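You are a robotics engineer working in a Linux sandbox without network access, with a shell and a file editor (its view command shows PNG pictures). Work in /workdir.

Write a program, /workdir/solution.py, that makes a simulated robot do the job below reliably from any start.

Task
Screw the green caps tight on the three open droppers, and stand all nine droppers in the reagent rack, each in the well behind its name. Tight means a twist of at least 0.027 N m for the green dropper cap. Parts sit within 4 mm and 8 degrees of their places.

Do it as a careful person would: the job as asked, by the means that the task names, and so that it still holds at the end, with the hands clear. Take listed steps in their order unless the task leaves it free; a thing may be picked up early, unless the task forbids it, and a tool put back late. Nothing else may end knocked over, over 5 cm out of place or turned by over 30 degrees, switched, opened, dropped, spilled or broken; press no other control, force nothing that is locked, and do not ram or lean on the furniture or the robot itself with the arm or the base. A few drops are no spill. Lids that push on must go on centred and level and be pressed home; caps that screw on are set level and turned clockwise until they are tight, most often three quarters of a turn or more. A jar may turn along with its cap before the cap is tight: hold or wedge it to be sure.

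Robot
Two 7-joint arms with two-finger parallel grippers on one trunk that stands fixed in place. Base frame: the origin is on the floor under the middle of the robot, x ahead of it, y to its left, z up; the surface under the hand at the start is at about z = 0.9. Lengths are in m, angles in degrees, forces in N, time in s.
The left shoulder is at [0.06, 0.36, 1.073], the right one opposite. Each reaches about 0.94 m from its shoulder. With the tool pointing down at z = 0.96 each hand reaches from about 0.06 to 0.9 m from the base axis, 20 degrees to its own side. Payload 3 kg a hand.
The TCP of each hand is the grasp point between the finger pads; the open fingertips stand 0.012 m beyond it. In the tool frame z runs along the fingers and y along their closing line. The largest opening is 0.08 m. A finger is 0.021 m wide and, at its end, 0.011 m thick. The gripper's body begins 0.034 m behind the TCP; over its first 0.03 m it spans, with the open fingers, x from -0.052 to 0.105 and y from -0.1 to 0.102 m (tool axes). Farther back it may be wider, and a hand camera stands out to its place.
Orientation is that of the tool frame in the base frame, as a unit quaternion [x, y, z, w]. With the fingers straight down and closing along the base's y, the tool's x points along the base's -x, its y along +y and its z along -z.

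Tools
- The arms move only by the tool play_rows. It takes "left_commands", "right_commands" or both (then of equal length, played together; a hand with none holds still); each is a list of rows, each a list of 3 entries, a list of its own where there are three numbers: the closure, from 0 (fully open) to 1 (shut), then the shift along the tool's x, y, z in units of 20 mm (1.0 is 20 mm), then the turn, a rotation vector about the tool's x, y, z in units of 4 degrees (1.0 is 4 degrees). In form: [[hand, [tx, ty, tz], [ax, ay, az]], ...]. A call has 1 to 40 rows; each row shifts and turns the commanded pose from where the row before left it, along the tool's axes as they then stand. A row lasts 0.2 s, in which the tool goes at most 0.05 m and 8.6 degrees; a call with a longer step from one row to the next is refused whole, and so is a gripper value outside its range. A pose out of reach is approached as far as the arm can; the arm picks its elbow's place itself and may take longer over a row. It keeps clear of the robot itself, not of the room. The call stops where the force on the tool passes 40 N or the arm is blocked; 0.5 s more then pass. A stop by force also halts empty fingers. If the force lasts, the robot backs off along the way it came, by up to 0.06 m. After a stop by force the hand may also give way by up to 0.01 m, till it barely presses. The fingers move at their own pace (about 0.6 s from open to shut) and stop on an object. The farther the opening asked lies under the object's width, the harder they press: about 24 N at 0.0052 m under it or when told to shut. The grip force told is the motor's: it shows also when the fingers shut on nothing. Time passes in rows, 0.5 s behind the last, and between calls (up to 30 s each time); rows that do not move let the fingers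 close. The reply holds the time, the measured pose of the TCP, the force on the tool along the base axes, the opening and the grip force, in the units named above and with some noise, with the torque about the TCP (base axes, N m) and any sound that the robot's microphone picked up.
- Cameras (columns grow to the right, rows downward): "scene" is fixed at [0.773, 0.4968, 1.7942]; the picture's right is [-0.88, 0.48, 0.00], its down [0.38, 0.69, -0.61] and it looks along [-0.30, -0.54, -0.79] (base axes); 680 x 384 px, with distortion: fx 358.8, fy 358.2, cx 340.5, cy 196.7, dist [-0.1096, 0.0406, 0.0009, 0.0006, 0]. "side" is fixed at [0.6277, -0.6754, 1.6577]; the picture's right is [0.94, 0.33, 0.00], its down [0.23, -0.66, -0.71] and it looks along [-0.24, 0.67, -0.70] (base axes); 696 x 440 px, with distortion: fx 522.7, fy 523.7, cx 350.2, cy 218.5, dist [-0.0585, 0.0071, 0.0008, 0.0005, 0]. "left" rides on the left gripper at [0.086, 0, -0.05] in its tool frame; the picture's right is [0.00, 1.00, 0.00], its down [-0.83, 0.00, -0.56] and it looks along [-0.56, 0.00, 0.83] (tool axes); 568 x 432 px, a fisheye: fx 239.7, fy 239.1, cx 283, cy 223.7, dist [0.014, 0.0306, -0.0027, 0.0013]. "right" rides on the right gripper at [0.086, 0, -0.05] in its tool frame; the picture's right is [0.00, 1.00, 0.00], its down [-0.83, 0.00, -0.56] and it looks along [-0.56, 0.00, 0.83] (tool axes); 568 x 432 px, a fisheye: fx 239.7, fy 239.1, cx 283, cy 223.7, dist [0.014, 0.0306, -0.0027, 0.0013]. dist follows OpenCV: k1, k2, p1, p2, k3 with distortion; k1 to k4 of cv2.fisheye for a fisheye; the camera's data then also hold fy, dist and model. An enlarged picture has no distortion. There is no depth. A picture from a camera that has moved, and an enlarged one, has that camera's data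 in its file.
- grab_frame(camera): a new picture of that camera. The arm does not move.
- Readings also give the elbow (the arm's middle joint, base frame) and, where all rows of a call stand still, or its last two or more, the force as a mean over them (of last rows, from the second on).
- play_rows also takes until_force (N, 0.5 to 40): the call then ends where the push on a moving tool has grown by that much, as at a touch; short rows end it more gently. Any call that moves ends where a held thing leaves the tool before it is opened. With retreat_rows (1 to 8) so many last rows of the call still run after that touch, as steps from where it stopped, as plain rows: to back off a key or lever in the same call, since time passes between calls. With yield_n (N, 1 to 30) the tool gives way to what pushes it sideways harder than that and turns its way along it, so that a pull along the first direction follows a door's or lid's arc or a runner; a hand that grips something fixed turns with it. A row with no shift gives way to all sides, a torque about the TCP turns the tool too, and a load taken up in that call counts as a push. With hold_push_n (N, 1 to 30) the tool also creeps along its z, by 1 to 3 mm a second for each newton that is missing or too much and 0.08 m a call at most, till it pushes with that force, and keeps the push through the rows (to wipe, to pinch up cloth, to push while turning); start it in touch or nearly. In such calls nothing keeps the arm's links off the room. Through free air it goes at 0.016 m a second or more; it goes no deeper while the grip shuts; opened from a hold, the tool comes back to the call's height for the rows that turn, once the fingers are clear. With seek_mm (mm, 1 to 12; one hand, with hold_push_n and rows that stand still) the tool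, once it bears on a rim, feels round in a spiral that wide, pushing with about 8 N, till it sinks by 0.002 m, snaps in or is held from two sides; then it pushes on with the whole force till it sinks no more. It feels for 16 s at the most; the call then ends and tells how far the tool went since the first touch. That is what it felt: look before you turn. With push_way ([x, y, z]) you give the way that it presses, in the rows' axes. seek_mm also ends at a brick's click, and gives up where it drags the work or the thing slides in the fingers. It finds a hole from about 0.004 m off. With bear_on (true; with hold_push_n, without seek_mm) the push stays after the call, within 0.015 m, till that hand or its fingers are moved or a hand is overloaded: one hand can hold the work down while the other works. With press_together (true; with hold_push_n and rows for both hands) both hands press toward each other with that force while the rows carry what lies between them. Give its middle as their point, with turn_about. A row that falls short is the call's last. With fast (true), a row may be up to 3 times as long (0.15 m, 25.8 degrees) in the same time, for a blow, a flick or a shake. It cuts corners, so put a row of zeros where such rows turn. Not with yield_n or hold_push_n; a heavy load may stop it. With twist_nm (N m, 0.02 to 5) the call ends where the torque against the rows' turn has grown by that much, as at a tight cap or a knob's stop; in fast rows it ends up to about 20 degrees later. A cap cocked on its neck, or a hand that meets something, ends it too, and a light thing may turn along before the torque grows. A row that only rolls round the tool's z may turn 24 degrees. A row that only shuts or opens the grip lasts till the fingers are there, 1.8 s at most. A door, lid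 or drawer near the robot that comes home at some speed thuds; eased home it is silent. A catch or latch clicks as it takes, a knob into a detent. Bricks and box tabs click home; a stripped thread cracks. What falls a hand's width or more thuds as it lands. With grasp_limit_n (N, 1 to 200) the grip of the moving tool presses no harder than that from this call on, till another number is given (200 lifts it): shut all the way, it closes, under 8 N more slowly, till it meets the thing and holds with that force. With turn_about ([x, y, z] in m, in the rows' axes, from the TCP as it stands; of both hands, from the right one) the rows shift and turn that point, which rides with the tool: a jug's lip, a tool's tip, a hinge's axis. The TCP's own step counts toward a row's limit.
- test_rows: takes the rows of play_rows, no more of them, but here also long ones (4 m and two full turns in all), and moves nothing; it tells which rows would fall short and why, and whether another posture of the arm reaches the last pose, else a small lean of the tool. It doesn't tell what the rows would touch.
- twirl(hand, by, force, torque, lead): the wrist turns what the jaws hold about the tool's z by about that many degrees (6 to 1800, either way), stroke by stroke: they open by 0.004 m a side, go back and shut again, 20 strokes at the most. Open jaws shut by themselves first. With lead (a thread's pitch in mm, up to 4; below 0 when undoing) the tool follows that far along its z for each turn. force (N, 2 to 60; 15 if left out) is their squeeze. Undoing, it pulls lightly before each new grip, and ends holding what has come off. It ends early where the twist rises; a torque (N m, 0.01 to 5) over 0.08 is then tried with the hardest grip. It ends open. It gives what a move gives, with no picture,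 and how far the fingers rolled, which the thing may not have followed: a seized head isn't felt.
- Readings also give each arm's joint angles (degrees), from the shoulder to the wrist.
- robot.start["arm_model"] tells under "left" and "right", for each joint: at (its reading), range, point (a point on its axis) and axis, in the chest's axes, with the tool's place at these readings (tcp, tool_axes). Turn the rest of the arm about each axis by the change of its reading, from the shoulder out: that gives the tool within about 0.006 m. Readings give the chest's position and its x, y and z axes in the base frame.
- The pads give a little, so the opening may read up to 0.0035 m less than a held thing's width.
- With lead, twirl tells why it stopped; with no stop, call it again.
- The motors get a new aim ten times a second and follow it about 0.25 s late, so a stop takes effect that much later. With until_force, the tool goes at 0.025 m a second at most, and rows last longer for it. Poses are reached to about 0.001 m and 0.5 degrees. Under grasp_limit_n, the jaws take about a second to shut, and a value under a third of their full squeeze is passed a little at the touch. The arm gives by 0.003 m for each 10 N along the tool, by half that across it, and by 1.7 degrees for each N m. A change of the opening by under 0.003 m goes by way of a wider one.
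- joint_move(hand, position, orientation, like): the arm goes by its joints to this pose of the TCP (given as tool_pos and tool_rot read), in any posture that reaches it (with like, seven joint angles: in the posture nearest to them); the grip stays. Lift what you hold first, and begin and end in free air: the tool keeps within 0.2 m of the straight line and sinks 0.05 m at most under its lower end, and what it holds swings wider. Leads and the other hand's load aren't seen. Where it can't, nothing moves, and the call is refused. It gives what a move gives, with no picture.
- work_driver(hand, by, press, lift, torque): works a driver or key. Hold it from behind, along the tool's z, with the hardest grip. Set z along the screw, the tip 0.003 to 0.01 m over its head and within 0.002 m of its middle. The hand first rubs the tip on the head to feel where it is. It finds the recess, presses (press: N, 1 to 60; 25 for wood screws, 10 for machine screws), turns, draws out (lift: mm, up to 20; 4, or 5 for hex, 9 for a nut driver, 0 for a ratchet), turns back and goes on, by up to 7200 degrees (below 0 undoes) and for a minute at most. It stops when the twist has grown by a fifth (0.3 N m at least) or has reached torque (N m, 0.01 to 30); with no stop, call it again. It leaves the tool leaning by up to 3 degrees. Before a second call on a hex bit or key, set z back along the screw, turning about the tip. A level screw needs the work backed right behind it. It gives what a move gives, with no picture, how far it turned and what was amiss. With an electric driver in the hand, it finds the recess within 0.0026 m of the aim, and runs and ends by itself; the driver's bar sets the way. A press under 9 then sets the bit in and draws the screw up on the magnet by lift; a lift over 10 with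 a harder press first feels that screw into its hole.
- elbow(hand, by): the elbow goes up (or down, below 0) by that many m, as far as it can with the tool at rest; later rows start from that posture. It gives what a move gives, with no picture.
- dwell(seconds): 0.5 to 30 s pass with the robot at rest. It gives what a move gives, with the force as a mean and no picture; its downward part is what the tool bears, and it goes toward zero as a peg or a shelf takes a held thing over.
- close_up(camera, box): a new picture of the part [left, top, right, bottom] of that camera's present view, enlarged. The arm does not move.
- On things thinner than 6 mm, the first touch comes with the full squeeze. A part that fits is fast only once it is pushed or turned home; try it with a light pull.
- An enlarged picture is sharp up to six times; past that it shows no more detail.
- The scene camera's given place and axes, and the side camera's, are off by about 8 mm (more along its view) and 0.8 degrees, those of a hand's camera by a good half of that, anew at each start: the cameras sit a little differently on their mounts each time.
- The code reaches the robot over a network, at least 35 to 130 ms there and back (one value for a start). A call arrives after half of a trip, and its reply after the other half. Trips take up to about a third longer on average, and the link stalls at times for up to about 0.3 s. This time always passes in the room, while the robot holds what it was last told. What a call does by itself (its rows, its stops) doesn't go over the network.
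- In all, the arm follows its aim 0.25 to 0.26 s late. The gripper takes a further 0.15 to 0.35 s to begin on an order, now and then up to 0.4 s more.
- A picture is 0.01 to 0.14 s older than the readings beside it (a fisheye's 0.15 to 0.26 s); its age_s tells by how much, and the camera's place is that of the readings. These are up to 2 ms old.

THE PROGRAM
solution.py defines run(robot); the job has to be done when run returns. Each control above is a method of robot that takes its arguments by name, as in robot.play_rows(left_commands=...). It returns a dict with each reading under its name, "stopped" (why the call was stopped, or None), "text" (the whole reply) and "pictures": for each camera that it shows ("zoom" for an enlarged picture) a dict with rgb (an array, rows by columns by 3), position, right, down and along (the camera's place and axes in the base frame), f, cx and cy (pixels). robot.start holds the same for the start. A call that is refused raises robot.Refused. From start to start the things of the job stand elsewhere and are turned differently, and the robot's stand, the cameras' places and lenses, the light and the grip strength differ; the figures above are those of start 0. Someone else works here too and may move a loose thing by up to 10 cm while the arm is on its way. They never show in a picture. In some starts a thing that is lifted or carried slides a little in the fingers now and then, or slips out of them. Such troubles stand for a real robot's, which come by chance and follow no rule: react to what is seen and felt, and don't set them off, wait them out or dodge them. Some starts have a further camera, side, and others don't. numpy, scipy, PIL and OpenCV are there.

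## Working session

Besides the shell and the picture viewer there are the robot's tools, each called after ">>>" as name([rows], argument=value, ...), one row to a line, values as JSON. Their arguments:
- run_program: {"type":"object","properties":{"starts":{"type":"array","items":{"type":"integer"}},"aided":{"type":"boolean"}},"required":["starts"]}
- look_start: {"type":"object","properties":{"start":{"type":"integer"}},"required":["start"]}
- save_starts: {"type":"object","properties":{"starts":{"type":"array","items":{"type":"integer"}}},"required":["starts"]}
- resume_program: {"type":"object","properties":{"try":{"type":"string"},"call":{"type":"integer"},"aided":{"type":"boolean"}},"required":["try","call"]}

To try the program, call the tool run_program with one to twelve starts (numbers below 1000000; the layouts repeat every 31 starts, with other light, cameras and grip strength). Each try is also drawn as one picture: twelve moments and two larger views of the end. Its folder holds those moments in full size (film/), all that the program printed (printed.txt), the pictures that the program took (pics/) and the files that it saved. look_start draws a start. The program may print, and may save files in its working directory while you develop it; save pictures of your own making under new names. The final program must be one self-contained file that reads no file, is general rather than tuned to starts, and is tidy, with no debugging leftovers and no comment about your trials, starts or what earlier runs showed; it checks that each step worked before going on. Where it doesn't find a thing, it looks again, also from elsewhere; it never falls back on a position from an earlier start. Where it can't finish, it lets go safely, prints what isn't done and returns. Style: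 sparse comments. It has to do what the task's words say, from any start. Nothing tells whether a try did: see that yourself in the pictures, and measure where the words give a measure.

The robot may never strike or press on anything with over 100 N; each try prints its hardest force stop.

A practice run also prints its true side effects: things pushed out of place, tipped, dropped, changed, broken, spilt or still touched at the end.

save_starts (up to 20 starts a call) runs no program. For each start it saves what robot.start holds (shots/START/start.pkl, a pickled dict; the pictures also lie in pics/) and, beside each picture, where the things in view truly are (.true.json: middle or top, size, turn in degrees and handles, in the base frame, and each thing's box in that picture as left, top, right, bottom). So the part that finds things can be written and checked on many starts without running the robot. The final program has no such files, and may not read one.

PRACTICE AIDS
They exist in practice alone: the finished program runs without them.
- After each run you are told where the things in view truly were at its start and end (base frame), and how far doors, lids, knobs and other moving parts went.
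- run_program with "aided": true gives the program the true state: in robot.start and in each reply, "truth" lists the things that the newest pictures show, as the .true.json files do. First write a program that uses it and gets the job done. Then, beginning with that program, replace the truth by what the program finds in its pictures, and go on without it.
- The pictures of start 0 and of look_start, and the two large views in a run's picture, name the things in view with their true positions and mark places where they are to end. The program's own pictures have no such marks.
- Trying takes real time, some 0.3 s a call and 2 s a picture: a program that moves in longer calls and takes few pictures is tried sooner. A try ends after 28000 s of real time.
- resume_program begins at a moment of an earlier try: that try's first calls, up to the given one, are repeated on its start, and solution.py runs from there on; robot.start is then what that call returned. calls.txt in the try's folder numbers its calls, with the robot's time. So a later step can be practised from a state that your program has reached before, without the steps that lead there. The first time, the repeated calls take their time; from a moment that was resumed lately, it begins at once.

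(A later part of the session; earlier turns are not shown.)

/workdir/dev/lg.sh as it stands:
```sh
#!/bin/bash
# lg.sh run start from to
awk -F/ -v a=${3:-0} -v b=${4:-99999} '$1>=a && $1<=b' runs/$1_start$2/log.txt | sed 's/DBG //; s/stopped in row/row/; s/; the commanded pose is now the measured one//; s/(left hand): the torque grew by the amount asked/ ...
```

>>> run_program(starts=[16,9], aided=true)

```text
start 16: the program ran to its end; ended at 860 s after 484 calls; force stops 0; side effects: none; picture: runs/018_start16/film.png
truly, at the start (base frame, m): thiosulfate dropper middle [0.69, 0.26, 0.941], turned -102.0 degrees; alkalinity dye dropper middle [0.776, 0.185, 0.94], turned -76.0 degrees; acid titrant dropper middle [0.69, 0.1, 0.941], turned -85.0 degrees; dpd buffer dropper middle [0.627, -0.148, 0.94], turned -85.0 degrees; dpd dye dropper middle [0.729, -0.13, 0.94], turned -86.0 degrees; phenol red dropper middle [0.706, -0.002, 0.94], turned 47.0 degrees; calcium buffer dropper middle [0.763, 0.014, 0.94], turned -67.0 degrees; calcium dye dropper middle [0.84, -0.227, 0.94], turned -116.0 degrees; edta titrant dropper middle [0.702, -0.083, 0.94], turned -119.0 degrees; green dropper cap middle [0.87, 0.201, 0.913], turned -143.0 degrees; green dropper cap middle [0.881, 0.13, 0.913], turned -61.0 degrees; green dropper cap middle [0.819, 0.137, 0.913], turned -50.0 degrees; yellow dropper cap middle [0.627, -0.148, 0.971], turned -85.0 degrees; paper towel middle [0.645, 0.18, 0.9]; photometer vial middle [0.59, -0.27, 0.936], turned -90.0 degrees; photometer vial middle [0.58, -0.34, 0.936], turned -90.0 degrees
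truly, at the end (base frame, m): thiosulfate dropper middle [0.46, -0.146, 0.947], turned -162.0 degrees; alkalinity dye dropper middle [0.46, -0.202, 0.947], turned -93.0 degrees; acid titrant dropper middle [0.46, -0.26, 0.947], turned -48.0 degrees; dpd buffer dropper middle [0.459, -0.317, 0.947], turned -130.0 degrees; dpd dye dropper middle [0.46, -0.374, 0.947], turned -123.0 degrees; phenol red dropper middle [0.397, -0.175, 0.947], turned 18.0 degrees; calcium buffer dropper middle [0.398, -0.232, 0.947], turned -45.0 degrees; calcium dye dropper middle [0.397, -0.289, 0.947], turned -94.0 degrees; edta titrant dropper middle [0.398, -0.346, 0.947], turned -89.0 degrees; green dropper cap middle [0.46, -0.26, 0.979], turned -84.0 degrees; green dropper cap middle [0.46, -0.146, 0.979], turned 132.0 degrees; green dropper cap middle [0.46, -0.202, 0.979], turned 30.0 degrees; yellow dropper cap middle [0.46, -0.374, 0.978], turned -123.0 degrees; blue dropper cap middle [0.398, -0.346, 0.978], turned -89.0 degrees; yellow dropper cap middle [0.459, -0.317, 0.978], turned -130.0 degrees; blue dropper cap middle [0.397, -0.289, 0.978], turned -94.0 degrees
truly, parts that move: zero button slides from 0 (shut) to 3 (open) mm: -0 at the start, -0 to -0 on the way, -0 at the end; power button slides from 0 (shut) to 3 (open) mm: -0 at the start, -0 to -0 on the way, -0 at the end; photometer lid turns from 0 (shut) to 88 (open) degrees: 0 at the start, 0 to 0 on the way, 0 at the end
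860 The three green caps are tight, and all nine droppers stand in their wells. | real 1283 cpu 109

start 9: the program ran to its end; ended at 897 s after 534 calls; force stops 0; side effects: none; picture: runs/018_start9/film.png
truly, at the start (base frame, m): thiosulfate dropper middle [0.708, 0.145, 0.941], turned 30.0 degrees; alkalinity dye dropper middle [0.782, 0.082, 0.94], turned 96.0 degrees; acid titrant dropper middle [0.682, -0.084, 0.94], turned -98.0 degrees; dpd buffer dropper middle [0.747, -0.22, 0.94], turned -12.0 degrees; dpd dye dropper middle [0.755, -0.366, 0.94], turned -95.0 degrees; phenol red dropper middle [0.631, -0.184, 0.94], turned -90.0 degrees; calcium buffer dropper middle [0.785, -0.108, 0.94], turned -52.0 degrees; calcium dye dropper middle [0.676, -0.143, 0.94], turned -64.0 degrees; edta titrant dropper middle [0.846, -0.327, 0.94], turned 180.0 degrees; green dropper cap middle [0.792, 0.132, 0.913], turned -63.0 degrees; green dropper cap middle [0.877, 0.025, 0.913], turned -92.0 degrees; green dropper cap middle [0.793, 0.004, 0.913], turned -113.0 degrees; photometer vial middle [0.59, -0.37, 0.936], turned -90.0 degrees; reagent rack middle [0.418, -0.36, 0.915], turned -90.0 degrees; red dropper cap middle [0.631, -0.184, 0.971], turned -90.0 degrees; spa sample bottle cap middle [0.8, 0.36, 1.023], turned -84.0 degrees
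truly, at the end (base frame, m): thiosulfate dropper middle [0.459, -0.246, 0.947], turned -45.0 degrees; alkalinity dye dropper middle [0.459, -0.304, 0.947], turned -103.0 degrees; acid titrant dropper middle [0.459, -0.36, 0.947], turned -112.0 degrees; dpd buffer dropper middle [0.46, -0.417, 0.947], turned -123.0 degrees; dpd dye dropper middle [0.459, -0.474, 0.947], turned -66.0 degrees; phenol red dropper middle [0.398, -0.275, 0.947], turned -98.0 degrees; calcium buffer dropper middle [0.399, -0.332, 0.947], turned -21.0 degrees; calcium dye dropper middle [0.398, -0.388, 0.947], turned -86.0 degrees; edta titrant dropper middle [0.397, -0.445, 0.947], turned 7.0 degrees; green dropper cap middle [0.459, -0.246, 0.979], turned -108.0 degrees; green dropper cap middle [0.459, -0.304, 0.979], turned -40.0 degrees; green dropper cap middle [0.459, -0.36, 0.979], turned -2.0 degrees; blue dropper cap middle [0.397, -0.445, 0.978], turned 7.0 degrees; yellow dropper cap middle [0.459, -0.474, 0.978], turned -66.0 degrees; yellow dropper cap middle [0.46, -0.417, 0.978], turned -123.0 degrees; blue dropper cap middle [0.398, -0.388, 0.978], turned -86.0 degrees
truly, parts that move: zero button slides from 0 (shut) to 3 (open) mm: -0 at the start, -0 to -0 on the way, -0 at the end; photometer lid turns from 0 (shut) to 88 (open) degrees: 0 at the start, 0 to 0 on the way, 0 at the end
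897 The three green caps are tight, and all nine droppers stand in their wells. | real 1325 cpu 106
```

```bash
cd /workdir; bash dev/lg.sh 018 16 0 500 150
```

```text
0/0 survey begins 0
29/29 calib 915 0.181 [ 5.01  3.11  3.66 -0.14  0.31  0.25]
29/29 calib 1076 0.161 [ 0.3  -2.94  2.52 -0.01  0.27 -0.  ]
29/29 survey [] ['yellow capped (0.626, -0.148) 0.57', 'yellow capped (0.729, -0.130) 0.56', 'blue capped (0.762, 0.014) 0.62', 'blue capped (0.840, -
29/29 grasp g.open (0.690, 0.260) left -45.0 0.0 0.012 [0. 0. 1.]
66/33 inspect g.open (0.690, 0.261) [-0.1  0.2  0. ] 0.44 0.0
71/36   width 0.0252 [-0.5 -0.2  0.1]
81/41 held g.open (0.461, 0.139) slide 0.0 0.4 0.0252
81/41   tilt 1.3 0.41
85/43 set down True [0.4603 0.1401 0.9005] [-0.  0.  1.] -68 0
86/44 grasp g.cap at (0.881, 0.130) left 172.5 -30.0 0.008 [0. 0. 1.]
97/49 inspect g.cap at (0.881, 0.130) [-0.4 -0.1  0. ] 0.51 1.0
106/52   width 0.0199 [ 0.8 -0.3 -0.1]
114/56 inspect g.open (0.461, 0.140) [ 0.3 -0.1  0. ] 0.63 0.0
118/58 inspect g.open (0.460, 0.140) [-0.4 -0.1  0. ] 0.54 0.0
121/60 held g.cap at (0.460, 0.140) slide 0.6 0.45 0.0199
130/67 settle 0.0003 [-0.0004  0.0001 -0.0006] 0.37
133/68 seat True [ 0.4 -0.1 72.1] [ 0.8  0.1 61.1] [0.7, -0.3, 0.1] -30
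135/69 grasp g.capped (0.461, 0.140) left 71.269 0.0 [0. 0. 1.]
140/73 inspect g.capped (0.461, 0.141) [-0.4  0.7  0. ] 0.58 1.0
146/77   width 0.0207 [ 0.1 -0.   0.2]
155/78 twist 144 None [0.4619 0.1395 0.9734] [-0.1, -1.6, 12.4] [-0.04, 0.03, 0.03] 0.0206
163/79 twist 144 None [0.4616 0.1404 0.9723] [-0.3, 0.2, 12.9] [-0.03, 0.04, -0.01] 0.0206
166/81 grasp g.capped (0.462, 0.140) left 71.336 0.0 [0. 0. 1.]
176/86 inspect g.capped (0.461, 0.141) [-0.7  0.9  0. ] 0.57 1.0
181/89   width 0.0202 [ 0.4 -1.  -0. ]
186/90 twist 63 row 21 (left hand): the torque grew by the amount [0.4626 0.14   0.9742] [-0.8, 0.7, 1.6] [-0.02, 0.06, -0.05] 0.0202
188/91 twist 2 row 6 (left hand): the torque grew by the amount  [0.4629 0.1397 0.974 ] [0.2, -0.1, 1.3] [0.01, -0.03, -0.01] 0.0202
194/95 inspect g.capped (0.463, 0.141) [-1.   0.7  0. ] 0.65 1.0
194/95 tight 362 2 0.7
194/95 grasp g.open (0.691, 0.100) left 75.0 0.0 0.012 [0. 0. 1.]
199/98 inspect g.open (0.690, 0.100) [-0.8 -0.1  0. ] 0.47 0.0
207/103   width 0.0254 [ 0.4  0.2 -1.1]
217/108 held g.open (0.445, 0.053) slide 0.3 0.43 0.0254
217/108   tilt 2.6 0.43
222/111 set down True [0.4432 0.0546 0.9003] [-0.  0.  1.] 30 0
223/112 grasp g.cap at (0.870, 0.201) left 45.0 25.0 0.004 [0. 0. 1.]
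235/118 inspect g.cap at (0.871, 0.202) [0.4 0.7 0. ] 0.48 1.0
241/122   width 0.0201 [ 0.8 -0.3 -0. ]
248/126 inspect g.open (0.444, 0.055) [0.9 0.2 0. ] 0.61 0.0
252/128 inspect g.open (0.444, 0.055) [-0.5  0.2  0. ] 0.58 0.0
255/130 held g.cap at (0.443, 0.055) slide 0.2 0.82 0.0201
264/137 settle 0.0003 [ 0.0006 -0.0001  0.0002] 0.27
268/138 seat True [-0.3  0.2 71.3] [ 0.   0.1 60.5] [0.4, 0.2, -0.3] 25
269/139 grasp g.capped (0.444, 0.055) left 61.529 0.0 [0. 0. 1.]
274/143 inspect g.capped (0.443, 0.056) [-1.   0.5  0. ] 0.62 1.0
279/146   width 0.0201 [-0.2 -1.1  0.3]
287/147 twist 144 None [0.4445 0.0546 0.9731] [-2.1, -0.8, 11.6] [-0.03, 0.1, -0.01] 0.0201
296/148 twist 144 None [0.4451 0.0547 0.9719] [0.8, 1.0, 11.3] [0.07, -0.06, -0.02] 0.0201
298/150 grasp g.capped (0.445, 0.055) left 61.611 0.0 [0. 0. 1.]
307/154 inspect g.capped (0.445, 0.055) [-0.2 -0.1  0. ] 0.63 1.0
311/157   width 0.0201 [0.6 1.3 0. ]
316/158 twist 63 row 21 (left hand): the torque grew by the amount [0.4441 0.0551 0.9743] [0.7, 0.2, 0.7] [0.0, 0.06, -0.01] 0.0201
318/159 twist 3 row 7 (left hand): the torque grew by the amount  [0.4448 0.054  0.9743] [0.0, 0.1, 0.4] [-0.03, 0.02, -0.02] 0.0201
323/163 inspect g.capped (0.445, 0.055) [-1.  1.  0.] 0.64 1.0
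323/163 tight 362 2 0.8
323/163 grasp g.open (0.777, 0.185) left 22.5 0.0 0.012 [0. 0. 1.]
328/166 inspect g.open (0.776, 0.185) [-1.  -0.4  0. ] 0.55 0.0
335/170   width 0.0252 [ 0.3  0.4 -0.2]
345/175 held g.open (0.422, 0.221) slide 0.2 0.46 0.0252
345/175   tilt 1.4 0.46
349/177 set down True [0.4219 0.2202 0.9   ] [-0.  0.  1.] -15 0
351/178 grasp g.cap at (0.819, 0.137) left -15.0 10.0 0.012 [0. 0. 1.]
361/184 inspect g.cap at (0.820, 0.137) [0.2 0.4 0. ] 0.55 1.0
366/187   width 0.0202 [ 0.7 -0.4  0.3]
373/191 inspect g.open (0.422, 0.221) [0.1 0.5 0. ] 0.52 0.0
377/193 inspect g.open (0.421, 0.221) [-0.7  0.1  0. ] 0.48 0.0
380/195 held g.cap at (0.421, 0.221) slide 0.6 0.56 0.0202
390/201 seat True [-0.   0.3 71.5] [-0.4  0.3 61.1] [0.5, -0.1, -0.2] 10
391/202 grasp g.capped (0.421, 0.221) left 78.967 0.0 [0. 0. 1.]
396/206 inspect g.capped (0.421, 0.221) [-0.4  0.3  0. ] 0.67 1.0
401/209   width 0.0203 [ 0.1 -1.3 -0.5]
410/210 twist 144 None [0.422  0.2214 0.974 ] [-1.4, -0.6, 11.7] [0.03, 0.06, -0.04] 0.0203
419/211 twist 144 None [0.4226 0.2212 0.9726] [0.8, 0.5, 13.3] [0.07, -0.03, 0.0] 0.0203
421/213 grasp g.capped (0.422, 0.221) left 79.071 0.0 [0. 0. 1.]
431/218 inspect g.capped (0.422, 0.222) [-0.3  0.6  0. ] 0.66 1.0
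436/221   width 0.0202 [ 0.  -0.7  0.2]
441/222 twist 64 row 21 (left hand): the torque grew by the amount [0.4237 0.2212 0.9745] [0.0, -1.0, 1.1] [-0.08, 0.01, -0.01] 0.0202
443/223 twist 3 row 7 (left hand): the torque grew by the amount  [0.4242 0.2213 0.9745] [0.6, -0.7, 1.8] [-0.03, 0.0, 0.0] 0.0202
448/227 inspect g.capped (0.424, 0.222) [0.5 1.  0. ] 0.69 1.0
448/227 tight 362 2 0.0
457/239 rack [0 1 2 3 4 5 6 7 8] [0.79 0.83 0.88 0.9  0.92 0.8  0.79 0.78 0.87] [0.49 0.71 0.67 0.73 0.66 0.59 0.67 0.69 0.68]
470/241 inspect g.capped (0.426, 0.222) [ 1.5 -0.7  0. ] 0.72 1.0
470/241 read [(0.29, 'THIOSULFATE'), (0.35, 'ACID TITRANT'), (0.83, 'ALKALINITY DYE')]
470/241 side -201 -201 160.0 0.139
470/241 grasp alkalinity dye capped (0.426, 0.222) right -22.5 0.0 0.012 [0. 0. 1.]
475/244 inspect alkalinity dye capped (0.425, 0.222) [-1.3  0.4  0. ] 0.72 1.0
480/248   width 0.02 [ 0.4 -0.   0.5]
490/253 held alkalinity dye capped (0.460, -0.202) slide -0.3 0.76 0.02
490/253   tilt 0.2 0.76
490/254 register 0.78 [-0.  -0.1  0. ] -360
496/256 insert True [0.9 1.1 7.1] [-0.7, -0.5, -0.2]
```

```bash
cd /workdir; grep -l "DBG left\|heard" runs/01[568]*/log.txt; grep -c Trouble runs/01[56]*/log.txt | tr '\n' ' '; bash dev/lg.sh 018 9 0 9999 150 | grep -i "looking\|racked\|seek\|settle\|grasp g.cap \|tight\|insert" | cut -c1-130
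```

```text
runs/016_start1/log.txt
runs/016_start1/log.txt:2 runs/016_start13/log.txt:1 runs/016_start16/log.txt:5 runs/016_start2/log.txt:5 runs/016_start22/log.txt:5 runs/016_start3/log.txt:0 runs/016_start4/log.txt:0 runs/016_start5/log.txt:0 runs/016_start6/log.txt:0 runs/016_start9/log.txt:0 87/46 grasp g.cap at (0.793, 0.004) right 60.0 18.0 0.012 [0. 0. 1.]
131/74 settle 0.0003 [-0.0007  0.0004  0.0003] 0.25
200/107 tight 361 2 0.1
241/129 grasp g.cap at (0.792, 0.133) left 67.5 0.0 0.006 [0. 0. 1.]
282/156 settle 0.0003 [ 0.0001 -0.0004 -0.0004] 0.4
333/176 tight 363 2 -0.0
369/198 grasp g.cap at (0.877, 0.026) left 172.5 -40.0 0.002 [0. 0. 1.]
411/223 settle 0.0003 [-0.0011 -0.0008  0.0002] 0.27
475/253 tight 363 2 -0.2
523/286 settle 0.0006 [-0.0002  0.0004 -0.0001] 0.26
527/287 insert True [ 0.2 -1.4  6.7] [0.5, 0.1, 0.4]
562/312 settle 0.0006 [-0.0004  0.0001 -0.0001] 0.25
566/313 insert True [0.6 0.5 6.8] [-0.4, -0.3, 0.3]
606/338 insert True [0.3 0.2 7.2] [-0.2, -0.7, 0.9]
642/361 insert True [ 1.2 -0.7  7.1] [1.0, -0.1, 0.0]
680/386 insert True [ 0.6 -0.1  6.6] [0.3, 0.3, -1.0]
715/411 settle 0.0006 [ 0.0001 -0.0006 -0.0007] 0.29
719/412 insert True [0.3 0.3 7.1] [1.0, 0.0, 0.3]
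755/435 insert True [-0.2  0.5  6.7] [0.4, -0.4, 0.6]
790/458 insert True [1.5 0.6 6.8] [-0.2, -0.8, 0.1]
861/502 insert True [-0.5 -0.5  7.2] [0.1, -0.6, 1.4]
897/534 racked alkalinity dye capped (0.459, -0.303) [ 0.2   0.13 -0.2  -0.2 ] [0.3  0.33 1.   1.  ]
897/534 racked thiosulfate capped (0.459, -0.246) [-0.55 -0.32 -0.56 -0.51] [0.7  0.81 1.   1.  ]
897/534 racked acid titrant capped (0.459, -0.360) [-0.24 -0.3  -0.52 -0.43] [1. 1. 1. 1.]
897/534 racked phenol red capped (0.397, -0.274) [-0.41 -0.02 -0.11 -0.41] [1.   0.59 1.   1.  ]
897/534 racked calcium dye capped (0.397, -0.388) [-0.37  0.22  0.16 -0.09] [1. 1. 1. 1.]
897/534 racked dpd buffer capped (0.459, -0.417) [-0.63 -0.54 -0.71 -0.42] [1. 1. 1. 1.]
897/534 racked dpd dye capped (0.459, -0.474) [-0.49 -0.64 -0.45 -0.52] [1. 1. 1. 1.]
897/534 racked calcium buffer capped (0.397, -0.331) [-0.33 -0.22 -0.29 -0.36] [1. 1. 1. 1.]
897/534 racked edta titrant capped (0.397, -0.445) [-0.35 -0.4  -0.19 -0.19] [1. 1. 1. 1.]
897/534 The three g.caps are tight, and all nine droppers stand in their wells.
```

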